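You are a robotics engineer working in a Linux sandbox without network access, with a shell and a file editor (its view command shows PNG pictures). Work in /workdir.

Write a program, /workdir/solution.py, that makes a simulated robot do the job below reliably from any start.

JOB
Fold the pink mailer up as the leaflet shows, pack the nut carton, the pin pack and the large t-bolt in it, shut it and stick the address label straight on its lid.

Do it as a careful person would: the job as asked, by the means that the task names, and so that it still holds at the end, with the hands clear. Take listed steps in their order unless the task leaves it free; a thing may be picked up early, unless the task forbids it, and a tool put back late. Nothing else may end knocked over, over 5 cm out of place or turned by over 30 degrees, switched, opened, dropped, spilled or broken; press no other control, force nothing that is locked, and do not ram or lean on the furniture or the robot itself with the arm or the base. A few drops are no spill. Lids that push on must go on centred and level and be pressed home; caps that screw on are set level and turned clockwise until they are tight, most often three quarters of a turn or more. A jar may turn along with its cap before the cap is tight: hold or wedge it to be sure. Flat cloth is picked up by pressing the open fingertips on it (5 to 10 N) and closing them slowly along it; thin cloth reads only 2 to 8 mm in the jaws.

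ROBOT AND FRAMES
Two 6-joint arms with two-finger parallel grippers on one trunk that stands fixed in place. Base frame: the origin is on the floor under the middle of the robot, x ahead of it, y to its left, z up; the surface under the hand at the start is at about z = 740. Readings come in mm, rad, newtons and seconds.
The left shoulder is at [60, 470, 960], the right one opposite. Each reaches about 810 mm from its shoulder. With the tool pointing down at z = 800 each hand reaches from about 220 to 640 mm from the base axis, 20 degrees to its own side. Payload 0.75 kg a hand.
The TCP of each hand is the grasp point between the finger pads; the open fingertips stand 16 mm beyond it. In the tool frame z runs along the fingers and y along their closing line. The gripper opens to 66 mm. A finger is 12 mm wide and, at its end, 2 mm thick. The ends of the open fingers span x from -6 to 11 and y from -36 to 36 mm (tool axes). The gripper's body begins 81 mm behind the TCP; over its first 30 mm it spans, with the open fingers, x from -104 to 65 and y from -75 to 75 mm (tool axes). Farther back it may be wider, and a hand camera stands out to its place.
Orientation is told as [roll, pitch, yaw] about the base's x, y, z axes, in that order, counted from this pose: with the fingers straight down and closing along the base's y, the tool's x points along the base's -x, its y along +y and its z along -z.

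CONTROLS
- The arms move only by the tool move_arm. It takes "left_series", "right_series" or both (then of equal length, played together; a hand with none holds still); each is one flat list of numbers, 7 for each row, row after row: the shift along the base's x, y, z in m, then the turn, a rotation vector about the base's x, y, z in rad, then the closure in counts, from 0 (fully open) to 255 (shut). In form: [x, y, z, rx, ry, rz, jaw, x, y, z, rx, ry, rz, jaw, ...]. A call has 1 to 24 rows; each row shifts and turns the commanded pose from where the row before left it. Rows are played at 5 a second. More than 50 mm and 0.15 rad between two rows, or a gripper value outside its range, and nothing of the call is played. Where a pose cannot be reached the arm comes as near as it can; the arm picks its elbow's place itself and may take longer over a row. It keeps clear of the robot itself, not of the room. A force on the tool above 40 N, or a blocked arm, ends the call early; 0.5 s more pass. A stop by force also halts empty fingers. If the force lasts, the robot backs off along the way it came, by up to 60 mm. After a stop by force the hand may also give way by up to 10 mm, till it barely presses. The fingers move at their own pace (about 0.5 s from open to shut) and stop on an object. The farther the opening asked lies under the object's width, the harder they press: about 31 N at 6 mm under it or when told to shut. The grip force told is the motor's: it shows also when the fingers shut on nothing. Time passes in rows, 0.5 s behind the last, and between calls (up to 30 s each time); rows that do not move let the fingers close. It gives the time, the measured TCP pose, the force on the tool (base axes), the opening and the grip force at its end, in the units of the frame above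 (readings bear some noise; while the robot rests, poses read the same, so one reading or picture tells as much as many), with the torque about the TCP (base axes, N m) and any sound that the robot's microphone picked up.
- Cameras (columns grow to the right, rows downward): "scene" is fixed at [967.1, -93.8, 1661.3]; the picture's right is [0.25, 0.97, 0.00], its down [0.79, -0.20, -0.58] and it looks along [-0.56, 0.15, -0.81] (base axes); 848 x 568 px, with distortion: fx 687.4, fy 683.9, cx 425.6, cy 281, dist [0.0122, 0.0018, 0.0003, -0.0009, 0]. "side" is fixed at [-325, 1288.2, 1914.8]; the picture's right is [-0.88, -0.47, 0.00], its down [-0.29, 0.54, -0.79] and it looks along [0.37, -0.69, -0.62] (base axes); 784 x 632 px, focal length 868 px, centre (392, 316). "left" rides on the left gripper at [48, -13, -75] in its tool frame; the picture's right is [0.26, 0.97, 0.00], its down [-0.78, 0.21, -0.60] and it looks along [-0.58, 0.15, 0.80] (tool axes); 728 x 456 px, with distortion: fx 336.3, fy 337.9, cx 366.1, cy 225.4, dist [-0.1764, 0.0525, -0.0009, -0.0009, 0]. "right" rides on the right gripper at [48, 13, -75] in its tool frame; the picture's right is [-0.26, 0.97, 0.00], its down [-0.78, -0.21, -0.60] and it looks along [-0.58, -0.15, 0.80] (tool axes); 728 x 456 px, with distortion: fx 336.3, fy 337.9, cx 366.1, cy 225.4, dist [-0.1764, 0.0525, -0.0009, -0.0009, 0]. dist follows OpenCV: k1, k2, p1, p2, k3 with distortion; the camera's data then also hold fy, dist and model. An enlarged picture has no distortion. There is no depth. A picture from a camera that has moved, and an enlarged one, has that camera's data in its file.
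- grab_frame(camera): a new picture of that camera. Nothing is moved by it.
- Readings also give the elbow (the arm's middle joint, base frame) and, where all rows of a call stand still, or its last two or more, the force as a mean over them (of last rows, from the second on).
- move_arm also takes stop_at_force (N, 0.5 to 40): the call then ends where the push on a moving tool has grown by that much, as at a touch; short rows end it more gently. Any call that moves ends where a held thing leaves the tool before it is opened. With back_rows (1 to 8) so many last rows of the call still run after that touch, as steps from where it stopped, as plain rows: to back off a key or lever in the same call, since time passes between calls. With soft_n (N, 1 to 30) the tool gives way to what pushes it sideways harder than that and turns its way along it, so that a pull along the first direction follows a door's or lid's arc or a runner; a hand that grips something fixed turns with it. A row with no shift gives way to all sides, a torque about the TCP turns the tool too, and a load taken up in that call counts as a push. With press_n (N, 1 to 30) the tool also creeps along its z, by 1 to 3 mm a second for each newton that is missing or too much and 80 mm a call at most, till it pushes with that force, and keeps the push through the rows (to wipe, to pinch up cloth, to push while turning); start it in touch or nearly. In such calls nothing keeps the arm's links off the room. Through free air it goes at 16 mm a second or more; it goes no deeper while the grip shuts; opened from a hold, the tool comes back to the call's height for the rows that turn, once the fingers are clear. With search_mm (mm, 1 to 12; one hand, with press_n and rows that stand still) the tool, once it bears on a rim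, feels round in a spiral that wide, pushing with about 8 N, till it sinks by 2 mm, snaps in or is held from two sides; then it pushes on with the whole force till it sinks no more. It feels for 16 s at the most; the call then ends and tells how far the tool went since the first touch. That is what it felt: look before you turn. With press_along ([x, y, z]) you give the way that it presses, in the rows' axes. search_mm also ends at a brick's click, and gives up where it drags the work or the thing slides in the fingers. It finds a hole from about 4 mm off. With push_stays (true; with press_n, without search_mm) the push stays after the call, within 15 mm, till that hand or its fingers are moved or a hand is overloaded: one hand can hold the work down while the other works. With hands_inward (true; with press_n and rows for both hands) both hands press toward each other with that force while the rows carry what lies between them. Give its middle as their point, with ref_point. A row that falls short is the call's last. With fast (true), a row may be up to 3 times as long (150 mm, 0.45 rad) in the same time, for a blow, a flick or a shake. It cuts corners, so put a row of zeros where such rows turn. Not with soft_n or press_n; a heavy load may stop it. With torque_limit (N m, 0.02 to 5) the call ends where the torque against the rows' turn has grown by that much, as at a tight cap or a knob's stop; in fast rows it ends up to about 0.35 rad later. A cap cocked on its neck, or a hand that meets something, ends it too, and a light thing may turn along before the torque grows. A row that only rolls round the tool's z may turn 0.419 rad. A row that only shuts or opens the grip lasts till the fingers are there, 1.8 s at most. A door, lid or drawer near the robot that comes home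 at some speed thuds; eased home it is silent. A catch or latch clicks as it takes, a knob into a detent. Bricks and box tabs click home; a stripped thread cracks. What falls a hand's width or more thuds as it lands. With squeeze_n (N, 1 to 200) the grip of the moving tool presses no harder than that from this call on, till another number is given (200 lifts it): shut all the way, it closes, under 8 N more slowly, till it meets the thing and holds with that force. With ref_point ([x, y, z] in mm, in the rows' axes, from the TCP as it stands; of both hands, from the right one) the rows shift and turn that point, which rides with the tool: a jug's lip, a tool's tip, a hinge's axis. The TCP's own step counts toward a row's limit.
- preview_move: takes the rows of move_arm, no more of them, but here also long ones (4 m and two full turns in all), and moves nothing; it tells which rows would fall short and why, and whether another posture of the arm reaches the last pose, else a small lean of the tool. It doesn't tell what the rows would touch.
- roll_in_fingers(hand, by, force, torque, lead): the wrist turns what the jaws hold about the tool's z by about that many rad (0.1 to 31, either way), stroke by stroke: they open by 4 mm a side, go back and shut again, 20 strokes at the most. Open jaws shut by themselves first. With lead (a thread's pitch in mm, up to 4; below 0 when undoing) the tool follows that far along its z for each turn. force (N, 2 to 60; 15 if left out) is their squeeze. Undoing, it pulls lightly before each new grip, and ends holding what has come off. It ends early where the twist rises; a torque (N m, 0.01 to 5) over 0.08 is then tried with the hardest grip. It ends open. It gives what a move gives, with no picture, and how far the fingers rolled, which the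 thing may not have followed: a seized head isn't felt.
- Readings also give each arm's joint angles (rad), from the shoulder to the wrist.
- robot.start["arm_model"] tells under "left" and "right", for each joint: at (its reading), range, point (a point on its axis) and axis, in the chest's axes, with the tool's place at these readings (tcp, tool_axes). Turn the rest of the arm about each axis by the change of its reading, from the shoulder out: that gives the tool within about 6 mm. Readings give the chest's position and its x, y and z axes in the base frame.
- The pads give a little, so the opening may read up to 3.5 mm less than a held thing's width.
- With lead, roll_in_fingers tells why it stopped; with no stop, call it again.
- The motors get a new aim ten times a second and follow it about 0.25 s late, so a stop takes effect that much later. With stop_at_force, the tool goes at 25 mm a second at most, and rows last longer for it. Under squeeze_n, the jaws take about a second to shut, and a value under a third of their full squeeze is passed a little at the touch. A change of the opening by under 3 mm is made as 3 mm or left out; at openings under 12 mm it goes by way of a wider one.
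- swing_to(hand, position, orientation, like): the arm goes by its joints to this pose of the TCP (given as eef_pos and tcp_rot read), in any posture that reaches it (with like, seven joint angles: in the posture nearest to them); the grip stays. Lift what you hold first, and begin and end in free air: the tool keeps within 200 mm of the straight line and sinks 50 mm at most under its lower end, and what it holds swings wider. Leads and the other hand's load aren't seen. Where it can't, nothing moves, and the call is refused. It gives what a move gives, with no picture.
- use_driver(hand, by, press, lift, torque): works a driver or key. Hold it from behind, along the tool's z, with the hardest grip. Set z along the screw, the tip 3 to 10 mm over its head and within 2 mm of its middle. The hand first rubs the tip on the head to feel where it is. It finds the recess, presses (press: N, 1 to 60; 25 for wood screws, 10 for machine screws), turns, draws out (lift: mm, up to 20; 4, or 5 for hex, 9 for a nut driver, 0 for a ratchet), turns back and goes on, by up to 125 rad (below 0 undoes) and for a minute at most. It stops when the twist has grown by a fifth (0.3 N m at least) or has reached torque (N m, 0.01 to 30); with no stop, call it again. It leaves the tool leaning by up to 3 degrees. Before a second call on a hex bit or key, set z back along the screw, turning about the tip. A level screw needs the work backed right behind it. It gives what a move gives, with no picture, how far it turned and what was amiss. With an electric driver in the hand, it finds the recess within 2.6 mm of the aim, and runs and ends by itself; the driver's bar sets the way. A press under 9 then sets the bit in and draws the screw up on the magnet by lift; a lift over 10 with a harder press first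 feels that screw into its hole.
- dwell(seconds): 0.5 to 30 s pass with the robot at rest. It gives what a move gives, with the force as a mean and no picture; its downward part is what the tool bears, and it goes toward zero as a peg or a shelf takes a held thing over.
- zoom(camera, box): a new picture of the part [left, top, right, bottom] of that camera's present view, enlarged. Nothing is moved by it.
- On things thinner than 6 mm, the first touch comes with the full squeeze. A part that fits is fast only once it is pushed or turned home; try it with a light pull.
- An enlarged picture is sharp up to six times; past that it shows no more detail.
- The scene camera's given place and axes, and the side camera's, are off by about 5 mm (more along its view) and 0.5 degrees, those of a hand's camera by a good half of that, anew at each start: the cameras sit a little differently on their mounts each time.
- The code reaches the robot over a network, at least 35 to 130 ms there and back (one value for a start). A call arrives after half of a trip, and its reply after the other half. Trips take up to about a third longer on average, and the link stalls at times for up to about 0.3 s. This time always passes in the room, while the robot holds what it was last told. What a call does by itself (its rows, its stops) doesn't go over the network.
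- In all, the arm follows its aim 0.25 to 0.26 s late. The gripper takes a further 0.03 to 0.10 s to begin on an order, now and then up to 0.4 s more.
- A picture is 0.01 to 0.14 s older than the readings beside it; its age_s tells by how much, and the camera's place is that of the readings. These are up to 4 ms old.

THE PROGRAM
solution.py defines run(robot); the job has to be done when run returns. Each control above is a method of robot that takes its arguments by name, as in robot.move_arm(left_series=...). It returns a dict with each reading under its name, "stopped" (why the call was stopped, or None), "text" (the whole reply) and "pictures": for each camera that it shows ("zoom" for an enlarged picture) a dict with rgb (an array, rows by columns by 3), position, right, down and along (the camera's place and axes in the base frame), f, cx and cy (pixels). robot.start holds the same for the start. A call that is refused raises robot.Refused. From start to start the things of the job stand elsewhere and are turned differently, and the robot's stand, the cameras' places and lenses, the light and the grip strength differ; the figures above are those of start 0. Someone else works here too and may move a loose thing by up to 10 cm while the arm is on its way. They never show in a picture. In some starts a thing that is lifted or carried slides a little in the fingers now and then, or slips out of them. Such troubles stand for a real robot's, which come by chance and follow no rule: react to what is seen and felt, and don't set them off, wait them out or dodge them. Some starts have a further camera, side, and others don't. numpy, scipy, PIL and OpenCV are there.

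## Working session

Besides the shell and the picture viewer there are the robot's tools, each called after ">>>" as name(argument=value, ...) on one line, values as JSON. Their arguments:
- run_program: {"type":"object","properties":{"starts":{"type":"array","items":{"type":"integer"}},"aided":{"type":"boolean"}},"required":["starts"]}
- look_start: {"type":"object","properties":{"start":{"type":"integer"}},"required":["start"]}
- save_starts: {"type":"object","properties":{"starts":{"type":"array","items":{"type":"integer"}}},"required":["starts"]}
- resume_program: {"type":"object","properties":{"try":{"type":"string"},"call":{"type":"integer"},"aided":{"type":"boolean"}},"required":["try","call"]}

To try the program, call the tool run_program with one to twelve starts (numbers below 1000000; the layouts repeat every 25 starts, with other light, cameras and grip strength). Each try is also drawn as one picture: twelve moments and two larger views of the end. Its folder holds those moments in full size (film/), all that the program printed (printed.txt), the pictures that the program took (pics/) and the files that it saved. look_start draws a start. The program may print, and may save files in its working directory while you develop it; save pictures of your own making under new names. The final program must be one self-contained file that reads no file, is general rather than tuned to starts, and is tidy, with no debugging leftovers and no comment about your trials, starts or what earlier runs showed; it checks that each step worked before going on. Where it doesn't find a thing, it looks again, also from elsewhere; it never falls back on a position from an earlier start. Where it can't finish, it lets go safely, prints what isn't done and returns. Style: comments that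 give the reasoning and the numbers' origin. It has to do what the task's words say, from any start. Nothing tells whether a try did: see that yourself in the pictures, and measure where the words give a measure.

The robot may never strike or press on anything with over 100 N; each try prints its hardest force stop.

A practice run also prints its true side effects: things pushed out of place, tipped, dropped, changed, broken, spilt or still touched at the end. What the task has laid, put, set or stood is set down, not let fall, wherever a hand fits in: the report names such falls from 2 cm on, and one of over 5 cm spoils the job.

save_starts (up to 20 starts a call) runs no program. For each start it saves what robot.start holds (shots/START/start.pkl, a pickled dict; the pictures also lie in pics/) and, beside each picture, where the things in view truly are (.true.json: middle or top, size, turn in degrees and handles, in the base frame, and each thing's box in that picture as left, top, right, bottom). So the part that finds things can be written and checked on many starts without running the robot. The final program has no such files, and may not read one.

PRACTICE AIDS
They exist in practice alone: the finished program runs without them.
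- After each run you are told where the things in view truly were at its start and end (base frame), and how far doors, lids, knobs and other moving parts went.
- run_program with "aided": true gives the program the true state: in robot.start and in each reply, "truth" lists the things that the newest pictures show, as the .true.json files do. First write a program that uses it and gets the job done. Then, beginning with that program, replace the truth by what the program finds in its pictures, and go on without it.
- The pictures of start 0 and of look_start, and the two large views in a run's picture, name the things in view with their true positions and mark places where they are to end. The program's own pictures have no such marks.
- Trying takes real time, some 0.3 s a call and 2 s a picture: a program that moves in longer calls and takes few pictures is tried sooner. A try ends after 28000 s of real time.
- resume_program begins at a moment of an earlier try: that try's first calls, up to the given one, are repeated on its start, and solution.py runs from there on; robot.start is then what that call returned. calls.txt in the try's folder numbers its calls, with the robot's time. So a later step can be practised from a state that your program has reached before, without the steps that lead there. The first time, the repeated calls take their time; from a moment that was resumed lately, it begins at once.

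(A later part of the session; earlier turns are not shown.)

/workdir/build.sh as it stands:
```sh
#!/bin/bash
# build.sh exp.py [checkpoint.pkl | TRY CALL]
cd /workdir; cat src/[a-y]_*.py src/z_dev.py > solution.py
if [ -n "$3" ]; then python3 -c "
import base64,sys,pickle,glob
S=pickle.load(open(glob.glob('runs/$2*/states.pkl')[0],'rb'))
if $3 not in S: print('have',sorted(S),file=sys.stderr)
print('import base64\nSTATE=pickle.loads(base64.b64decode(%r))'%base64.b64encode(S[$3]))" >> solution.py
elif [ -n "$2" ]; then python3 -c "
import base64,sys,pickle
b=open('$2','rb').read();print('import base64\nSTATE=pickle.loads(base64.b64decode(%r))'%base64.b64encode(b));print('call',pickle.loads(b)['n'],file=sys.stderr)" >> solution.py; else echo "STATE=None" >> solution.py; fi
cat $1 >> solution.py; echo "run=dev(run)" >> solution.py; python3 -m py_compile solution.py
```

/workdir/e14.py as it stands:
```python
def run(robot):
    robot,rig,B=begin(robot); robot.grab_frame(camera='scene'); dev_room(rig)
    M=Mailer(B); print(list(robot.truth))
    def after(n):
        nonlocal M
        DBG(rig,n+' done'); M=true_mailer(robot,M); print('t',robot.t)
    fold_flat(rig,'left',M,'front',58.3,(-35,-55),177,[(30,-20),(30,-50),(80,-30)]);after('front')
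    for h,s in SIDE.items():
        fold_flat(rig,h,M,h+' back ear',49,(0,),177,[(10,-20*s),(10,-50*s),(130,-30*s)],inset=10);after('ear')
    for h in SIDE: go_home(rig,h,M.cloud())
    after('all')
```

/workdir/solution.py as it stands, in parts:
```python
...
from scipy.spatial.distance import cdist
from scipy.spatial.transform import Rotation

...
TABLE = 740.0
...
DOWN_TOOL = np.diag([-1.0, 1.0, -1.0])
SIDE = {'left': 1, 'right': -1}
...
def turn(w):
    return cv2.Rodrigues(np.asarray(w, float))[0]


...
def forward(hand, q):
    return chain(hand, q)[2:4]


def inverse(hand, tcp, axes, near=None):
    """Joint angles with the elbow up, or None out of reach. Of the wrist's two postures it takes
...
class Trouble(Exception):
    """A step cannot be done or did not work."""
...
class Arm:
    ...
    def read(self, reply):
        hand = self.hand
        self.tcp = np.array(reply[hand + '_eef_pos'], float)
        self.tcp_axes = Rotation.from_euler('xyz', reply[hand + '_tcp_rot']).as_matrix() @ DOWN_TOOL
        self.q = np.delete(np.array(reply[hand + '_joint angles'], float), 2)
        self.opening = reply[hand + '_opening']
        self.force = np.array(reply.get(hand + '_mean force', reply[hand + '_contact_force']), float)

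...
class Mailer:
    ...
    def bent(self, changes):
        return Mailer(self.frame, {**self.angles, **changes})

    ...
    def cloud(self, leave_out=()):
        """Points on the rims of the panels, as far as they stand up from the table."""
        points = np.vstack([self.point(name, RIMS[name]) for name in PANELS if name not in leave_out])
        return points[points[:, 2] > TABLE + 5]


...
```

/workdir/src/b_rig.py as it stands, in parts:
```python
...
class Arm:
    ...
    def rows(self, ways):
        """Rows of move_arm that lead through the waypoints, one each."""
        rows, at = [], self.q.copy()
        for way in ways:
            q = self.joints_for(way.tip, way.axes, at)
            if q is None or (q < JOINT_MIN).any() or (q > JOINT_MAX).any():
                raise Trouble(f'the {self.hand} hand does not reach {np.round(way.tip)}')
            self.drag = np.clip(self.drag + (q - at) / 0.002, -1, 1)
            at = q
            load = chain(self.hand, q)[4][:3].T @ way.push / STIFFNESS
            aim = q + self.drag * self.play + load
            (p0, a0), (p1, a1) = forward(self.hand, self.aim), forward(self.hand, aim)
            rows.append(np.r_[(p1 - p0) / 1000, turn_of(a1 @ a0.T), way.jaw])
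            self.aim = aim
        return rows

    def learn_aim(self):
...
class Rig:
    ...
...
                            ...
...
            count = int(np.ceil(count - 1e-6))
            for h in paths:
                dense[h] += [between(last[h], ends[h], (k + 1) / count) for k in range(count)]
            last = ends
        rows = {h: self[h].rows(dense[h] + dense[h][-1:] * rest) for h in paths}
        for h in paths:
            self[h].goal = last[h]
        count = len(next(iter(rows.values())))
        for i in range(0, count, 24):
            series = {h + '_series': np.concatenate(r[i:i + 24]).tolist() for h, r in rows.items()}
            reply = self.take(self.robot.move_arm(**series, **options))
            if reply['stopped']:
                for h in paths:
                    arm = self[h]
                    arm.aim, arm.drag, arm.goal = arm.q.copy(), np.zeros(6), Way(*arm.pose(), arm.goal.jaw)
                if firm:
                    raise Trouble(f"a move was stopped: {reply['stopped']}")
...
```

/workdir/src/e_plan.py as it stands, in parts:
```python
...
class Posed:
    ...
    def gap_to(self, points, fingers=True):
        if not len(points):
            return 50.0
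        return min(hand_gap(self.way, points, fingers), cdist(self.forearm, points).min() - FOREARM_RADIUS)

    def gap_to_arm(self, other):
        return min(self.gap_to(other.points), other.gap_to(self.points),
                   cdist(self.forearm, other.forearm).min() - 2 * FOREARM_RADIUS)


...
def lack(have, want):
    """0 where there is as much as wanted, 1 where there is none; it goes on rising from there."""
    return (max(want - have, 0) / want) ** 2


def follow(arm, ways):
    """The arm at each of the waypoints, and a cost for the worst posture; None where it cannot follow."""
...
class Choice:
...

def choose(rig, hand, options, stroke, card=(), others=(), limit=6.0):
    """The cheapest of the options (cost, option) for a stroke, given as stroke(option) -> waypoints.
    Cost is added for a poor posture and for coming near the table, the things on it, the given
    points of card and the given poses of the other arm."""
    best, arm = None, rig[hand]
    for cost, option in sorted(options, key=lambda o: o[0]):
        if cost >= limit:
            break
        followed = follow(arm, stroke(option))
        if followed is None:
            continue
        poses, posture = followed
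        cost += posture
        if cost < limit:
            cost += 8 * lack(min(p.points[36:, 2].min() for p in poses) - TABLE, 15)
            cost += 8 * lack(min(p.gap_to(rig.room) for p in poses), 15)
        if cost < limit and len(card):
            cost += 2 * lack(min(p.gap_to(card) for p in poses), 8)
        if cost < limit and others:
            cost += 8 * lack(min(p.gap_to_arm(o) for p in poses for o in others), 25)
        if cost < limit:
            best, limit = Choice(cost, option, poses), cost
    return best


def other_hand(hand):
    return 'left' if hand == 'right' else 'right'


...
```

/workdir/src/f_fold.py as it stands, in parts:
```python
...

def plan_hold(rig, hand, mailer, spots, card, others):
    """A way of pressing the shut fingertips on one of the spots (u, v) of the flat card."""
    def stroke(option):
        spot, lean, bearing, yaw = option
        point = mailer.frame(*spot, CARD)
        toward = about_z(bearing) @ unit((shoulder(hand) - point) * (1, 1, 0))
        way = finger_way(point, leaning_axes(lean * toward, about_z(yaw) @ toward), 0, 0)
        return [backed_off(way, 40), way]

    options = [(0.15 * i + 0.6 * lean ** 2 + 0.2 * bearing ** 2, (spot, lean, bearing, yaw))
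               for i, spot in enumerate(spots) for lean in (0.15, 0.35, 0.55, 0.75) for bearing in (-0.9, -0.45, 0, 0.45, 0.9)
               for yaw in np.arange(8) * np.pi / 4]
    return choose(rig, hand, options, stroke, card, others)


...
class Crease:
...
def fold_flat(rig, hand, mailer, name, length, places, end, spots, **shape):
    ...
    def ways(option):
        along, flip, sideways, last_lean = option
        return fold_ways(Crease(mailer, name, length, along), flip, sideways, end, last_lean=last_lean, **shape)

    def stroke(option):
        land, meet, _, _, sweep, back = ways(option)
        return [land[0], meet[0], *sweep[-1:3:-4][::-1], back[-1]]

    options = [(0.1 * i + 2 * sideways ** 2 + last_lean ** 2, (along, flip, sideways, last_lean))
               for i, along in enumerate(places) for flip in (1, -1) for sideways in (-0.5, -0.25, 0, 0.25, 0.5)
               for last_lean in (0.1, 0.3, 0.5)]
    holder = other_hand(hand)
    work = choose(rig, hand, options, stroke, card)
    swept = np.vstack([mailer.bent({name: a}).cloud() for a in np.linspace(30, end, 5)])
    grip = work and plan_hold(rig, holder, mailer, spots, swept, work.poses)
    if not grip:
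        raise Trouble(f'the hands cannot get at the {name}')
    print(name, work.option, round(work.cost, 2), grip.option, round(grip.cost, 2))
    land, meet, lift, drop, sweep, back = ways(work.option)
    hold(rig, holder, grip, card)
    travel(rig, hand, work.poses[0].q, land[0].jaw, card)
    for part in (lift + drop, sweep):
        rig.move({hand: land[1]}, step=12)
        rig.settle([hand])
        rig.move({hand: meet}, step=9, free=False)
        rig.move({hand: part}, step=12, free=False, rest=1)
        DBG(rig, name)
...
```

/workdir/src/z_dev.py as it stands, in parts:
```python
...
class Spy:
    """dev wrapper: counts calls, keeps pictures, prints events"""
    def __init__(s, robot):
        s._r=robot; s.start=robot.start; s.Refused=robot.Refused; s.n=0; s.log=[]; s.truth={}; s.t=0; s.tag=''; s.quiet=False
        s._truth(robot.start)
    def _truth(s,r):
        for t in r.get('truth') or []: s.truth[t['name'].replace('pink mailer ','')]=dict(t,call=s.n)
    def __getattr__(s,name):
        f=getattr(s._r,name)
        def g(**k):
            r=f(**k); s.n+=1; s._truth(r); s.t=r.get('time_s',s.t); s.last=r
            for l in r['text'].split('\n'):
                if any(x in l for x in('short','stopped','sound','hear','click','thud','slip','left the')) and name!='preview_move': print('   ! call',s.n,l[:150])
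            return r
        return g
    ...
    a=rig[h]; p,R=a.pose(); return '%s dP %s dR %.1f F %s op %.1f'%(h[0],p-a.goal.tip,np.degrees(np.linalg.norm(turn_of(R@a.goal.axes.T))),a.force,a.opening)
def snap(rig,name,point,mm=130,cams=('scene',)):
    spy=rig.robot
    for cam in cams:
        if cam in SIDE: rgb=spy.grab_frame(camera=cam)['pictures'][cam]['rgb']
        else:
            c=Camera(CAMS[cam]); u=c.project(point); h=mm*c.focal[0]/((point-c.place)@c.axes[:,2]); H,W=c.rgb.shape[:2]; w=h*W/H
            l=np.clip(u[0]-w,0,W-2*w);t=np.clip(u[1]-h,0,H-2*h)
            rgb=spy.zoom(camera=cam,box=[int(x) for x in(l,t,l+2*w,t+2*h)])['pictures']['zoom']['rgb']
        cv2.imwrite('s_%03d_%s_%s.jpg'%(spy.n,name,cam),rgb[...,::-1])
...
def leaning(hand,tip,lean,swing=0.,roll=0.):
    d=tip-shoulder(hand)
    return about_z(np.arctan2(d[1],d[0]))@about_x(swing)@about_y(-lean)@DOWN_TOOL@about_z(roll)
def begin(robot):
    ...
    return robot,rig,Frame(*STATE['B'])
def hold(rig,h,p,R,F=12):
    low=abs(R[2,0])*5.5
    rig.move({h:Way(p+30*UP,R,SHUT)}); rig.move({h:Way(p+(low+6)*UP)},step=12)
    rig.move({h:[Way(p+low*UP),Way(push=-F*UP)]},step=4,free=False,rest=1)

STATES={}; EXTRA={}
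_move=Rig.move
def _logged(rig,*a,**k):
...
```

```bash
cd /workdir && python3 - <<'E'
p='src/z_dev.py';s=open(p).read()
i=s.index('def hold(rig');j=s.index('\nSTATES={}');s=s[:i]+s[j:]
s=s.replace("def snap(rig,name,point,mm=130,cams=('scene',)):\n","def snap(rig,name,point,mm=130,cams=('scene',)):\n    if rig.robot.start.get('mock'): return\n")
open(p,'w').write(s)
p='src/e_plan.py';s=open(p).read()
i=s.index('def choose(');j=s.index('def other_hand')
s=s[:i]+'''def choices(rig, hand, options, stroke, card=(), others=(), count=1, limit=6.0):
    """The cheapest of the options (cost, option) for a stroke, given as stroke(option) -> waypoints.
    Cost is added for a poor posture and for coming near the table, the things on it, the given
    points of card and the given poses of the other arm."""
    best, arm = [], rig[hand]
    for cost, option in sorted(options, key=lambda o: o[0]):
        if cost >= limit:
            break
        followed = follow(arm, stroke(option))
        if followed is None:
            continue
        poses, posture = followed
        cost += posture
        if cost < limit:
            cost += 8 * lack(min(p.points[36:, 2].min() for p in poses) - TABLE, 15)
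            cost += 8 * lack(min(p.gap_to(rig.room) for p in poses), 15)
        if cost < limit and len(card):
            cost += 2 * lack(min(p.gap_to(card) for p in poses), 8)
        if cost < limit and others:
            cost += 8 * lack(min(p.gap_to_arm(o) for p in poses[::-1] for o in others), 25)
        if cost < limit:
            best = sorted(best + [Choice(cost, option, poses)], key=lambda c: c.cost)[:count]
            limit = best[-1].cost if len(best) == count else limit
    return best


def choose(*arguments, **named):
    return next(iter(choices(*arguments, **named)), None)


def choose_pair(firsts, second, what, limit=6.0):
    """The cheapest pair of one of the choices for one hand and second(choice, limit) for the other."""
    best = None
    for first in firsts:
        partner = second(first, limit - first.cost) if first.cost < limit - 0.2 else None
        if partner:
            best, limit = (first, partner), first.cost + partner.cost
    if best is None:
        raise Trouble(f'the hands cannot get at the {what}')
    print('plan', what, *[(np.round(np.hstack(c.option), 2).tolist(), round(float(c.cost), 2)) for c in best])
    return best


'''+s[j:]
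s=s.replace('''    def gap_to_arm(self, other):
''','''    def gap_to_arm(self, other):
        if cdist(self.points[::7], other.points[::7]).min() > 110:
            return 50.0
''')
open(p,'w').write(s)
p='src/f_fold.py';s=open(p).read()
s=s.replace("spots, card, others):","spots, card, others, limit=6.0):").replace("stroke, card, others)\n","stroke, card, others, limit=limit)\n")
i=s.index("    work = choose(rig");j=s.index("    land, meet, lift, drop, sweep, back = ways(work")
s=s[:i]+'''    swept = np.vstack([mailer.bent({name: a}).cloud() for a in np.linspace(30, end, 5)])
    work, grip = choose_pair(choices(rig, hand, options, stroke, card, count=8),
                             lambda c, limit: plan_hold(rig, holder, mailer, spots, swept, c.poses, limit), name)
'''+s[j:]
open(p,'w').write(s)
E
cat > mock.py <<'E'
"""kinematic dry run of solution.py: python3 mock.py [start]"""
import sys,pickle,runpy,json,glob,os,time,numpy as np
s=int(sys.argv[1]) if len(sys.argv)>1 else 0
os.makedirs('/tmp/mock',exist_ok=True);os.chdir('/tmp/mock')
G=runpy.run_path('/workdir/solution.py');globals().update({k:G[k] for k in('forward','inverse','turn','Rotation','DOWN_TOOL','SIDE')})
class Robot:
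    Refused=RuntimeError
    def __init__(r):
        r.start=pickle.load(open(f'/workdir/shots/{s}/start.pkl','rb'));r.start['mock']=True
        r.start['truth']=[t for f in glob.glob(f'/workdir/shots/{s}/pics/*.true.json') for t in json.load(open(f))['things']]
        r.q={h:np.delete(r.start[h+'_joint angles'],2) for h in SIDE};r.op={h:66 for h in SIDE};r.t=0
        if G['STATE']: r.q={h:G['STATE']['arms'][h]['aim'] for h in SIDE}
    def reply(r,**k):
        d=dict(text='',stopped=None,time_s=r.t,pictures={},**{})
        for h in SIDE:
            p,R=forward(h,r.q[h]);d.update({h+'_eef_pos':p,h+'_tcp_rot':Rotation.from_matrix(R@DOWN_TOOL).as_euler('xyz'),h+'_joint angles':np.insert(r.q[h],2,0),h+'_opening':r.op[h],h+'_contact_force':np.zeros(3),h+'_torque':np.zeros(3),h+'_gripper_force':0})
        d.update(k);return d
    def move_arm(r,**k):
        for h in SIDE:
            if h+'_series' in k:
                rows=np.reshape(k[h+'_series'],(-1,7));assert len(rows)<=24
                for w in rows:
                    assert np.linalg.norm(w[:3])<=.05 and np.linalg.norm(w[3:6])<=.15 and 0<=w[6]<=255,w
                    p,R=forward(h,r.q[h]);r.q[h]=inverse(h,p+w[:3]*1e3,turn(w[3:6])@R,r.q[h]);r.op[h]=66*(1-w[6]/255)
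        r.t+=.2*len(rows)+.7;return r.reply()
    def grab_frame(r,camera): return r.reply(pictures={camera:r.start['pictures'][camera]})
    def zoom(r,camera,box): return r.reply(pictures={'zoom':r.start['pictures'][camera]})
    def dwell(r,seconds): return r.reply()
t=time.time();G['run'](Robot());print('cpu',round(time.time()-t,1))
E
./build.sh e14.py cp0_cal.pkl; python3 mock.py 2>&1 | cut -c1-200 | grep -v "^  "
```

```text
['pink mailer', 'nut carton', 'inside', 'pin pack', 'large t-bolt', 'address label', 'front wall', 'right outer wall', 'back wall', 'right front ear', 'right wall top', 'right back ear', 'right inner 
plan front ([-55.0, 1.0, 0.0, 0.1], 0.19) ([30.0, -50.0, 0.55, 0.9, 3.14], 0.53)
last call 46
Traceback (most recent call last):
AssertionError: [  0.    0.    0.    0.1   0.   -0.1 255. ]call 26
```

```bash
cd /workdir && python3 - <<'E'
p='src/b_rig.py';s=open(p).read()
s=s.replace('''        count = len(next(iter(rows.values())))
''','''        # A row may hold 50 mm and 0.15 rad; the allowance for friction can push one over that.
        parts = np.ceil(np.max([np.maximum(np.linalg.norm(r[:, :3], axis=1) / 0.049, np.linalg.norm(r[:, 3:6], axis=1) / 0.149)
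                                for r in rows.values()], 0)).clip(1).astype(int)
        for r in rows.values():
            r[:, :6] /= parts[:, None]
        rows, count = {h: r.repeat(parts, 0) for h, r in rows.items()}, parts.sum()
''').replace("        return rows\n","        return np.array(rows)\n")
open(p,'w').write(s)
E
sed -i "s/; print(list(robot.truth))//" e14.py
./build.sh e14.py cp0_cal.pkl; python3 mock.py 2>&1 | cut -c1-200 | grep -v "^   "
```

```text
plan front ([-55.0, 1.0, 0.0, 0.1], 0.19) ([30.0, -50.0, 0.55, 0.9, 3.14], 0.53)
t 38.70000000000001
plan left back ear ([0.0, 1.0, 0.0, 0.3], 0.1) ([10.0, -50.0, 0.35, 0.0, 3.93], 0.23)
t 73.3
plan right back ear ([0.0, -1.0, 0.0, 0.3], 0.1) ([10.0, 50.0, 0.35, 0.0, 5.5], 0.23)
t 104.49999999999994
t 111.29999999999994
last call 90
cpu 14.3call 26
```

>>> resume_program(try="008_start0", call=26, aided=true)

```text
start 0: the program ran to its end; ended at 147 s after 69 calls; force stops 0; side effects: none; picture: runs/019_start0/film.png
truly, at the start (base frame, mm): pink mailer middle [361.0, 2.0, 741.0], turned -93.0 degrees; nut carton middle [427.0, 401.0, 760.0], turned 60.0 degrees; pink mailer inside top [365.0, 2.0, 742.0], turned -93.0 degrees; pin pack middle [395.0, 338.0, 761.0], turned 60.0 degrees; large t-bolt middle [462.0, 461.0, 760.0], turned 60.0 degrees; address label middle [299.0, -318.0, 815.0], turned -76.0 degrees; pink mailer front wall middle [279.0, 7.0, 741.0], turned to 0.0 degrees (shut 90.0, open 0.0); pink mailer right outer wall middle [355.0, -112.0, 741.0], turned to -0.0 degrees (shut 90.0, open 0.0); pink mailer back wall middle [444.0, -2.0, 741.0], turned to -0.0 degrees (shut 90.0, open 0.0); pink mailer right front ear middle [275.0, -100.0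, 741.0], turned to -0.0 degrees (shut 90.0, open 0.0); pink mailer right wall top middle [353.0, -144.0, 741.0], turned to 0.0 degrees (shut 90.0, open 0.0); pink mailer right back ear middle [436.0, -108.0, 741.0], turned to 0.0 degrees (shut 90.0, open 0.0); pink mailer right inner wall middle [352.0, -174.0, 741.0], turned to 0.0 degrees (shut 90.0, open 0.0); pink mailer left outer wall middle [367.0, 117.0, 741.0], turned to -0.0 degrees (shut 90.0, open 0.0); pink mailer left front ear middle [286.0, 113.0, 741.0], turned to -0.0 degrees (shut 90.0, open 0.0); pink mailer left back ear middle [447.0, 105.0, 741.0], turned to 0.0 degrees (shut 90.0, open 0.0)
truly, at the end (base frame, mm): pink mailer middle [372.0, -4.0, 741.0], turned -101.0 degrees; nut carton middle [427.0, 401.0, 760.0], turned 60.0 degrees; pink mailer inside top [375.0, -5.0, 742.0], turned -101.0 degrees; pin pack middle [395.0, 338.0, 761.0], turned 60.0 degrees; large t-bolt middle [462.0, 461.0, 760.0], turned 60.0 degrees; address label middle [299.0, -318.0, 815.0], turned -76.0 degrees; label feeder middle [341.0, -308.0, 777.0], turned -76.0 degrees; sample board middle [427.0, 401.0, 749.0], turned 60.0 degrees; pink mailer right inner wall middle [339.0, -178.0, 741.0], turned to -0.0 degrees (shut 90.0, open 0.0); pink mailer left inner wall middle [404.0, 170.0, 742.0], turned to 0.8 degrees (shut 90.0, open 0.0); pink mailer right wall top middle [345.0, -148.0, 741.0], turned to 0.0 degrees (shut 90.0, open 0.0); pink mailer left wall top middle [398.0, 140.0, 741.0], turned to 0.9 degrees (shut 90.0, open 0.0); pink mailer right outer wall middle [351.0, -117.0, 741.0], turned to -0.0 degrees (shut 90.0, open 0.0); pink mailer left front ear middle [312.0, 116.0, 741.0],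 turned to 0.1 degrees (shut 90.0, open 0.0); pink mailer right back ear middle [432.0, -123.0, 744.0], turned to 6.3 degrees (shut 90.0, open 0.0); pink mailer left outer wall middle [393.0, 109.0, 741.0], turned to 0.0 degrees (shut 90.0, open 0.0)
truly, parts that move: pink mailer front wall turns from 90 (shut) to 0 (open) degrees: 0 at the start, 0 to 0 on the way, 0 at the end; pink mailer right outer wall turns from 90 (shut) to 0 (open) degrees: -0 at the start, -0 to -0 on the way, -0 at the end; pink mailer back wall turns from 90 (shut) to 0 (open) degrees: -0 at the start, -0 to -0 on the way, -0 at the end; pink mailer right front ear turns from 90 (shut) to 0 (open) degrees: -0 at the start, -0 to -0 on the way, 0 at the end; pink mailer right wall top turns from 90 (shut) to 0 (open) degrees: 0 at the start, 0 to 0 on the way, 0 at the end; pink mailer right back ear turns from 90 (shut) to 0 (open) degrees: 0 at the start, 0 to 6.3 on the way, 6.3 at the end; pink mailer right inner wall turns from 90 (shut) to 0 (open) degrees: 0 at the start, 0 to 0 on the way, -0 at the end; pink mailer left outer wall turns from 90 (shut) to 0 (open) degrees: -0 at the start, -0 to 0.2 on the way, 0 at the end
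plan front ([-55.0, 1.0, 0.0, 0.1], 0.19) ([30.0, -50.0, 0.55, 0.9, 3.14], 0.53)
   39 front box [361.0, 2.0, 741.0] yaw -3 tilt 0 |  | l dP [ 2.4 -3.3  1.8] dR 0.7 F [ 0.1 -1.   2.6] op 50.0 r dP [-0.7 -1.6 -0.2] dR 5.3 F [-0.1  5.3 25.2] op 0.0
   44 front box [366.0, 1.0, 741.0] yaw -6 tilt 0 |  | l dP [-1.6 -3.3 -0.2] dR 0.3 F [-5.3  6.2  2.1] op 21.9 r dP [ 0.7 -3.5  0.2] dR 5.7 F [-0.7  2.7 25.7] op 0.0
   48 front done box [365.0, 0.0, 741.0] yaw -6 tilt 0 |  | l dP [ 0.8 -3.9  2.1] dR 0.1 F [-0.6  0.5 -3.6] op 21.9 r dP [-0.7 -0.7 -2. ] dR 0.7 F [ 0.4  0.7 -3.8] op 0.0
t 73.9
plan left back ear ([0.0, 1.0, 0.0, 0.3], 0.1) ([10.0, -50.0, 0.35, 0.0, 3.93], 0.24)
   61 left back ear box [368.0, -6.0, 741.0] yaw -11 tilt 0 |  | l dP [ 1.  -2.8  2.5] dR 0.2 F [ 1.8 -1.6 -2.4] op 49.9 r dP [-2.8 -7.8 -0.6] dR 1.9 F [ 1.7  1.6 23. ] op 0.0
   68 left back ear box [368.0, -6.0, 741.0] yaw -11 tilt 0 |  | l dP [ 4.1 -1.3  1.7] dR 0.9 F [-5.6  5.6  1.9] op 22.8 r dP [-3.1 -8.1 -1.1] dR 1.9 F [ 0.8  1.8 23.1] op 0.0
   72 ear done box [370.0, -4.0, 741.0] yaw -11 tilt 0 |  | l dP [ 4.2 -3.4  1.2] dR 0.5 F [-0.1 -0.3 -2.9] op 22.8 r dP [0.8 1.  0.6] dR 0.4 F [ 1.3  0.7 -3.3] op 0.0
t 111.4
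plan right back ear ([0.0, -1.0, 0.0, 0.3], 0.1) ([10.0, 50.0, 0.35, 0.0, 5.5], 0.23)
   81 right back ear box [370.0, -4.0, 741.0] yaw -11 tilt 0 |  | l dP [-2.4  1.2 -0.1] dR 0.6 F [ 0.7 -1.9 18.3] op 0.0 r dP [1.7 5.3 2.5] dR 0.9 F [ 3.7  2.  -2.7] op 50.0
   88 right back ear box [371.0, -3.0, 741.0] yaw -11 tilt 0 | RBear=6 | l dP [-2.4  3.1 -0.6] dR 1.0 F [ 0.9 -2.  19.7] op 0.0 r dP [ 0.7 -0.3 -1.3] dR 0.5 F [-6.8 -7.2  5. ] op 23.3
   92 ear done box [372.0, -4.0, 741.0] yaw -11 tilt 0 | RBear=6 | l dP [ 0.5  1.4 -0.7] dR 0.6 F [-0.1  0.9 -4.6] op 0.0 r dP [ 2.1  0.8 -0.5] dR 0.3 F [ 1.9  0.6 -3.7] op 23.2
t 139.8
   95 all done box [372.0, -4.0, 741.0] yaw -11 tilt 0 | RBear=6 | l dP [ 0.2 -3.1  7.6] dR 1.1 F [ 5.1 -4.5  0.7] op 0.0 r dP [1.8 2.3 7.7] dR 1.2 F [4.6 4.8 1.3] op 23.2
t 146.5
last call 95
```

```bash
cd /workdir; ls; wc -l src/*.py *.py
```

```text
__pycache__
an1.py
an2.py
an3.py
base.py
build.sh
cal.pkl
cp0_cal.pkl
e1.py
e10.py
e11.py
e12.py
e13.py
e14.py
e2.py
e3.py
e4.py
e5.py
e6.py
e7.py
e8.py
e9.py
hp.py
hp2.py
last.sh
mock.py
model.py
montage.py
ov.py
pics
runs
shots
solution.py
src
start0
summ.py
summ2.py
top.py
v
   168 src/a_geom.py
   149 src/b_rig.py
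   114 src/c_flat.py
    77 src/d_mailer.py
   215 src/e_plan.py
   119 src/f_fold.py
    86 src/z_dev.py
    20 an1.py
    44 an2.py
    20 an3.py
    86 base.py
    35 e1.py
    18 e10.py
    24 e11.py
    18 e12.py
    20 e13.py
    11 e14.py
    17 e2.py
    23 e3.py
    29 e4.py
    44 e5.py
    11 e6.py
    16 e7.py
    20 e8.py
    24 e9.py
    11 hp.py
    11 hp2.py
    29 mock.py
    53 model.py
    15 montage.py
    12 ov.py
   942 solution.py
    10 summ.py
    11 summ2.py
    11 top.py
  2513 total
```

```bash
cd /workdir; cat src/a_geom.py src/b_rig.py
```

```text
import cv2
import numpy as np
from scipy.optimize import least_squares
from scipy.spatial.distance import cdist
from scipy.spatial.transform import Rotation

# ---------------------------------------------------------------------------------------------
# Geometry. Lengths are in mm and angles in rad. A pose is a pair (point, 3 x 3 matrix of axes).
# ---------------------------------------------------------------------------------------------
TABLE = 740.0
UP = np.array([0.0, 0.0, 1.0])
DOWN_TOOL = np.diag([-1.0, 1.0, -1.0])
SIDE = {'left': 1, 'right': -1}
rad = np.radians


def vec(*x):
    return np.array(x, float)


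def unit(v):
    return np.asarray(v, float) / np.linalg.norm(v)


def turn(w):
    return cv2.Rodrigues(np.asarray(w, float))[0]


def turn_of(axes):
    return Rotation.from_matrix(axes).as_rotvec()


def about_x(a):
    c, s = np.cos(a), np.sin(a)
    return np.array([[1, 0, 0], [0, c, -s], [0, s, c]])


def about_y(a):
    c, s = np.cos(a), np.sin(a)
    return np.array([[c, 0, s], [0, 1, 0], [-s, 0, c]])


def about_z(a):
    c, s = np.cos(a), np.sin(a)
    return np.array([[c, -s, 0], [s, c, 0], [0, 0, 1]])


def tool_axes(along, closing):
    """Axes of a tool whose fingers point `along` and close as nearly along `closing` as they can."""
    z = unit(along)
    y = unit(np.asarray(closing, float) - z * np.dot(closing, z))
    return np.column_stack([np.cross(y, z), y, z])


def wrap(a):
    return (a + np.pi) % (2 * np.pi) - np.pi


# Link lengths and joint ranges are those of robot.start["arm_model"], without its idle third joint.
UPPER_ARM, ELBOW_SET, FOREARM, HAND = 300.0, 60.0, 300.0, 199.7
TIP = vec(5.5, 0, 16.3)
JOINT_MIN = vec(-3.054, -1.815, 0.035, -3.054, -1.833, -3.054)
JOINT_MAX = vec(3.054, 1.222, 3.107, 3.054, 2.199, 3.054)


def shoulder(hand):
    return vec(60, 470 * SIDE[hand], 960)


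def chain(hand, q):
    """Elbow, wrist, TCP, tool axes and Jacobian at the joint angles q."""
    g = -SIDE[hand]
    a0 = about_z(g * q[0])
    a1 = a0 @ about_y(q[1])
    a2 = a1 @ about_y(q[2])
    a3 = a2 @ about_z(g * q[3])
    a4 = a3 @ about_y(q[4])
    a5 = a4 @ about_z(g * q[5])
    root = shoulder(hand)
    elbow = root + a1 @ vec(ELBOW_SET, 0, UPPER_ARM)
    wrist = elbow + a2[:, 2] * FOREARM
    tcp = wrist + a5[:, 2] * HAND
    spin = np.array([g * UP, a1[:, 1], a2[:, 1], g * a3[:, 2], a4[:, 1], g * a5[:, 2]])
    lever = tcp - np.array([root, root, elbow, wrist, wrist, wrist])
    return elbow, wrist, tcp, a5, np.vstack([np.cross(spin, lever).T, spin.T])


def forward(hand, q):
    return chain(hand, q)[2:4]


def inverse(hand, tcp, axes, near=None):
    """Joint angles with the elbow up, or None out of reach. Of the wrist's two postures it takes
    the one that goes on from the angles `near`, else the one that is bent downward."""
    g = -SIDE[hand]
    d = tcp - axes[:, 2] * HAND - shoulder(hand)
    upper, set_angle = np.hypot(ELBOW_SET, UPPER_ARM), np.arctan2(ELBOW_SET, UPPER_ARM)
    c = (d @ d - upper ** 2 - FOREARM ** 2) / (2 * upper * FOREARM)
    if abs(c) > 1:
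        return None
    bend, bearing = np.arccos(c), np.arctan2(d[1], d[0])
    q1 = (np.arctan2(np.hypot(d[0], d[1]), d[2]) - set_angle
          - np.arctan2(FOREARM * np.sin(bend), upper + FOREARM * np.cos(bend)))
    q2 = bend + set_angle
    m = (about_z(bearing) @ about_y(q1 + q2)).T @ axes
    q = vec(g * bearing, q1, q2, g * np.arctan2(m[1, 2], m[0, 2]),
            np.arccos(np.clip(m[2, 2], -1, 1)), g * np.arctan2(m[2, 1], -m[2, 0]))
    if near is not None:
        if np.cos(q[3] - near[3]) < 0:
            q[3:] = q[3] + np.pi, -q[4], q[5] + np.pi
        q[3:] = near[3:] + wrap(q[3:] - near[3:])
    return q


class Camera:
    """A picture with the place, axes (as columns: right, down, along) and lens of its camera."""

    def __init__(self, picture, place=None, axes=None):
        self.picture = picture
        self.rgb = picture['rgb']
        self.place = np.array(picture['position'], float) if place is None else place
        self.axes = np.column_stack([picture[k] for k in ('right', 'down', 'along')]) if axes is None else axes
        self.focal = vec(picture['f'], picture.get('fy', picture['f']))
        self.centre = vec(picture['cx'], picture['cy'])
        self.dist = np.array(picture.get('dist', np.zeros(5)), float)

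    def at(self, place, axes):
        return Camera(self.picture, place, axes)

    def nudged(self, x):
        return self.at(self.place + x[:3], turn(x[3:6]) @ self.axes)

    def project(self, points):
        p = (np.asarray(points, float) - self.place) @ self.axes
        depth = np.maximum(p[..., 2], 1e-3)
        x, y = p[..., 0] / depth, p[..., 1] / depth
        k1, k2, p1, p2, k3 = self.dist
        r2 = x * x + y * y
        k = 1 + r2 * (k1 + r2 * (k2 + r2 * k3))
        bent = np.stack([x * k + 2 * p1 * x * y + p2 * (r2 + 2 * x * x),
                         y * k + p1 * (r2 + 2 * y * y) + 2 * p2 * x * y], -1)
        return bent * self.focal + self.centre

    def shows(self, points, margin=4):
        p = (np.asarray(points, float) - self.place) @ self.axes
        px = self.project(points)
        size = vec(self.rgb.shape[1], self.rgb.shape[0])
        # Beyond 60 degrees off the axis the lens formula no longer holds.
        return ((p[..., 2] > 20) & (np.hypot(p[..., 0], p[..., 1]) < 1.75 * p[..., 2])
                & (px >= margin).all(-1) & (px < size - 1 - margin).all(-1))

    def rays(self, pixels):
        k = np.array([[self.focal[0], 0, self.centre[0]], [0, self.focal[1], self.centre[1]], [0, 0, 1]])
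        stop = (cv2.TERM_CRITERIA_COUNT, 20, 0)
        xy = cv2.undistortPointsIter(np.asarray(pixels, float).reshape(-1, 1, 2), k, self.dist, None, None, stop)
        return np.column_stack([xy[:, 0], np.ones(len(xy))]) @ self.axes.T

    def on_level(self, pixels, z):
        rays = self.rays(pixels)
        return self.place + rays * ((z - self.place[2]) / rays[:, 2])[:, None]


def sample(image, pixels):
    """Values of a float image at an (n, m, 2) array of pixel places; NaN outside."""
    p = np.clip(pixels, -9, 9999).astype(np.float32)
    return cv2.remap(image, p[..., 0], p[..., 1], cv2.INTER_LINEAR,
                     borderMode=cv2.BORDER_CONSTANT, borderValue=(np.nan,) * 4)


# ---------------------------------------------------------------------------------------------
# The arms. All poses from here on are true poses of the point between the fingertips.
# ---------------------------------------------------------------------------------------------
class Trouble(Exception):
    """A step cannot be done or did not work."""


PLAY = vec(4, 13, 11, 2, 4, 4) / 1000
STIFFNESS = vec(43, 265, 227, 10, 37, 10.4) * 1000
OPEN, SHUT = 0, 255


def jaw_for(opening):
    return float(np.clip(255 * (1 - opening / 66), 0, 255))


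class Way:
    """A waypoint: fingertip place, tool axes, jaw order and the force that the tips are to exert."""

    def __init__(self, tip=None, axes=None, jaw=None, push=None):
        self.tip, self.axes, self.jaw = tip, axes, jaw
        self.push = np.zeros(3) if push is None else np.asarray(push, float)


class Arm:
    def __init__(self, hand, reply):
        self.hand = hand
        self.offsets, self.shift, self.mount = np.zeros(6), np.zeros(3), np.zeros(6)
        self.play = PLAY.copy()
        self.read(reply)
        self.aim = self.q.copy()
        self.drag = np.zeros(6)
        self.goal = Way(*self.pose(), OPEN)

    def read(self, reply):
        hand = self.hand
        self.tcp = np.array(reply[hand + '_eef_pos'], float)
        self.tcp_axes = Rotation.from_euler('xyz', reply[hand + '_tcp_rot']).as_matrix() @ DOWN_TOOL
        self.q = np.delete(np.array(reply[hand + '_joint angles'], float), 2)
        self.opening = reply[hand + '_opening']
        self.force = np.array(reply.get(hand + '_mean force', reply[hand + '_contact_force']), float)

    def pose(self, q=None):
        tcp, axes = forward(self.hand, (self.q if q is None else q) + self.offsets)
        return tcp + self.shift + axes @ TIP, axes

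    def joints_for(self, tip, axes, near=None):
        q = inverse(self.hand, tip - self.shift - axes @ TIP, axes, near)
        return None if q is None else q - self.offsets

    def true_camera(self, camera, state=None):
        q, tcp, tcp_axes = state or (self.q, self.tcp, self.tcp_axes)
        tip, axes = self.pose(q)
        seat = tcp_axes.T @ (camera.place - tcp) - TIP + self.mount[:3]
        return camera.at(tip + axes @ seat, axes @ turn(self.mount[3:]) @ tcp_axes.T @ camera.axes)

    def rows(self, ways):
        """Rows of move_arm that lead through the waypoints, one each."""
        rows, at = [], self.q.copy()
        for way in ways:
            q = self.joints_for(way.tip, way.axes, at)
            if q is None or (q < JOINT_MIN).any() or (q > JOINT_MAX).any():
                raise Trouble(f'the {self.hand} hand does not reach {np.round(way.tip)}')
            self.drag = np.clip(self.drag + (q - at) / 0.002, -1, 1)
            at = q
            load = chain(self.hand, q)[4][:3].T @ way.push / STIFFNESS
            aim = q + self.drag * self.play + load
            (p0, a0), (p1, a1) = forward(self.hand, self.aim), forward(self.hand, aim)
            rows.append(np.r_[(p1 - p0) / 1000, turn_of(a1 @ a0.T), way.jaw])
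            self.aim = aim
        return np.array(rows)

    def learn_aim(self):
        seen = self.q + self.drag * self.play
        self.aim += 0.6 * (np.abs(self.drag) > 0.99) * (seen - self.aim)


def between(a, b, t):
    return Way(a.tip + (b.tip - a.tip) * t, turn(turn_of(b.axes @ a.axes.T) * t) @ a.axes, b.jaw,
               a.push + (b.push - a.push) * t)


class Rig:
    def __init__(self, robot):
        self.robot = robot
        self.arms = {hand: Arm(hand, robot.start) for hand in SIDE}
        self.room = PLATE

    def __getitem__(self, hand):
        return self.arms[hand]

    def take(self, reply):
        for arm in self.arms.values():
            arm.read(reply)
        self.reply = reply
        return reply

    def move(self, paths, step=25.0, free=True, rest=0, firm=True, **options):
        paths = {h: list(p) if isinstance(p, (list, tuple)) else [p] for h, p in paths.items()}
        dense = {h: [] for h in paths}
        last = {h: self[h].goal for h in paths}
        for i in range(max(map(len, paths.values()))):
            ends, count = {}, 1
            for h, path in paths.items():
                a, b = last[h], path[min(i, len(path) - 1)]
                ends[h] = b = Way(a.tip if b.tip is None else np.asarray(b.tip, float),
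                                  a.axes if b.axes is None else b.axes, a.jaw if b.jaw is None else b.jaw, b.push)
                count = max(count, np.linalg.norm(b.tip - a.tip) / step,
                            np.linalg.norm(turn_of(b.axes @ a.axes.T)) / min(0.135, step / 120))
            count = int(np.ceil(count - 1e-6))
            for h in paths:
                dense[h] += [between(last[h], ends[h], (k + 1) / count) for k in range(count)]
            last = ends
        rows = {h: self[h].rows(dense[h] + dense[h][-1:] * rest) for h in paths}
        for h in paths:
            self[h].goal = last[h]
        # A row may hold 50 mm and 0.15 rad; the allowance for friction can push one over that.
        parts = np.ceil(np.max([np.maximum(np.linalg.norm(r[:, :3], axis=1) / 0.049, np.linalg.norm(r[:, 3:6], axis=1) / 0.149)
                                for r in rows.values()], 0)).clip(1).astype(int)
        for r in rows.values():
            r[:, :6] /= parts[:, None]
        rows, count = {h: r.repeat(parts, 0) for h, r in rows.items()}, parts.sum()
        for i in range(0, count, 24):
            series = {h + '_series': np.concatenate(r[i:i + 24]).tolist() for h, r in rows.items()}
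            reply = self.take(self.robot.move_arm(**series, **options))
            if reply['stopped']:
                for h in paths:
                    arm = self[h]
                    arm.aim, arm.drag, arm.goal = arm.q.copy(), np.zeros(6), Way(*arm.pose(), arm.goal.jaw)
                if firm:
                    raise Trouble(f"a move was stopped: {reply['stopped']}")
                return False
        if free:
            for h in paths:
                self[h].learn_aim()
        return True

    def settle(self, hands, within=1.0, tries=3):
        for _ in range(tries):
            off = [h for h in hands if np.linalg.norm(self[h].pose()[0] - self[h].goal.tip) > within]
            if not off:
                return
            self.move({h: Way() for h in off}, rest=1)

    def look(self, name):
        camera = Camera(self.robot.grab_frame(camera=name)['pictures'][name])
        return self[name].true_camera(camera) if name in SIDE else camera
```

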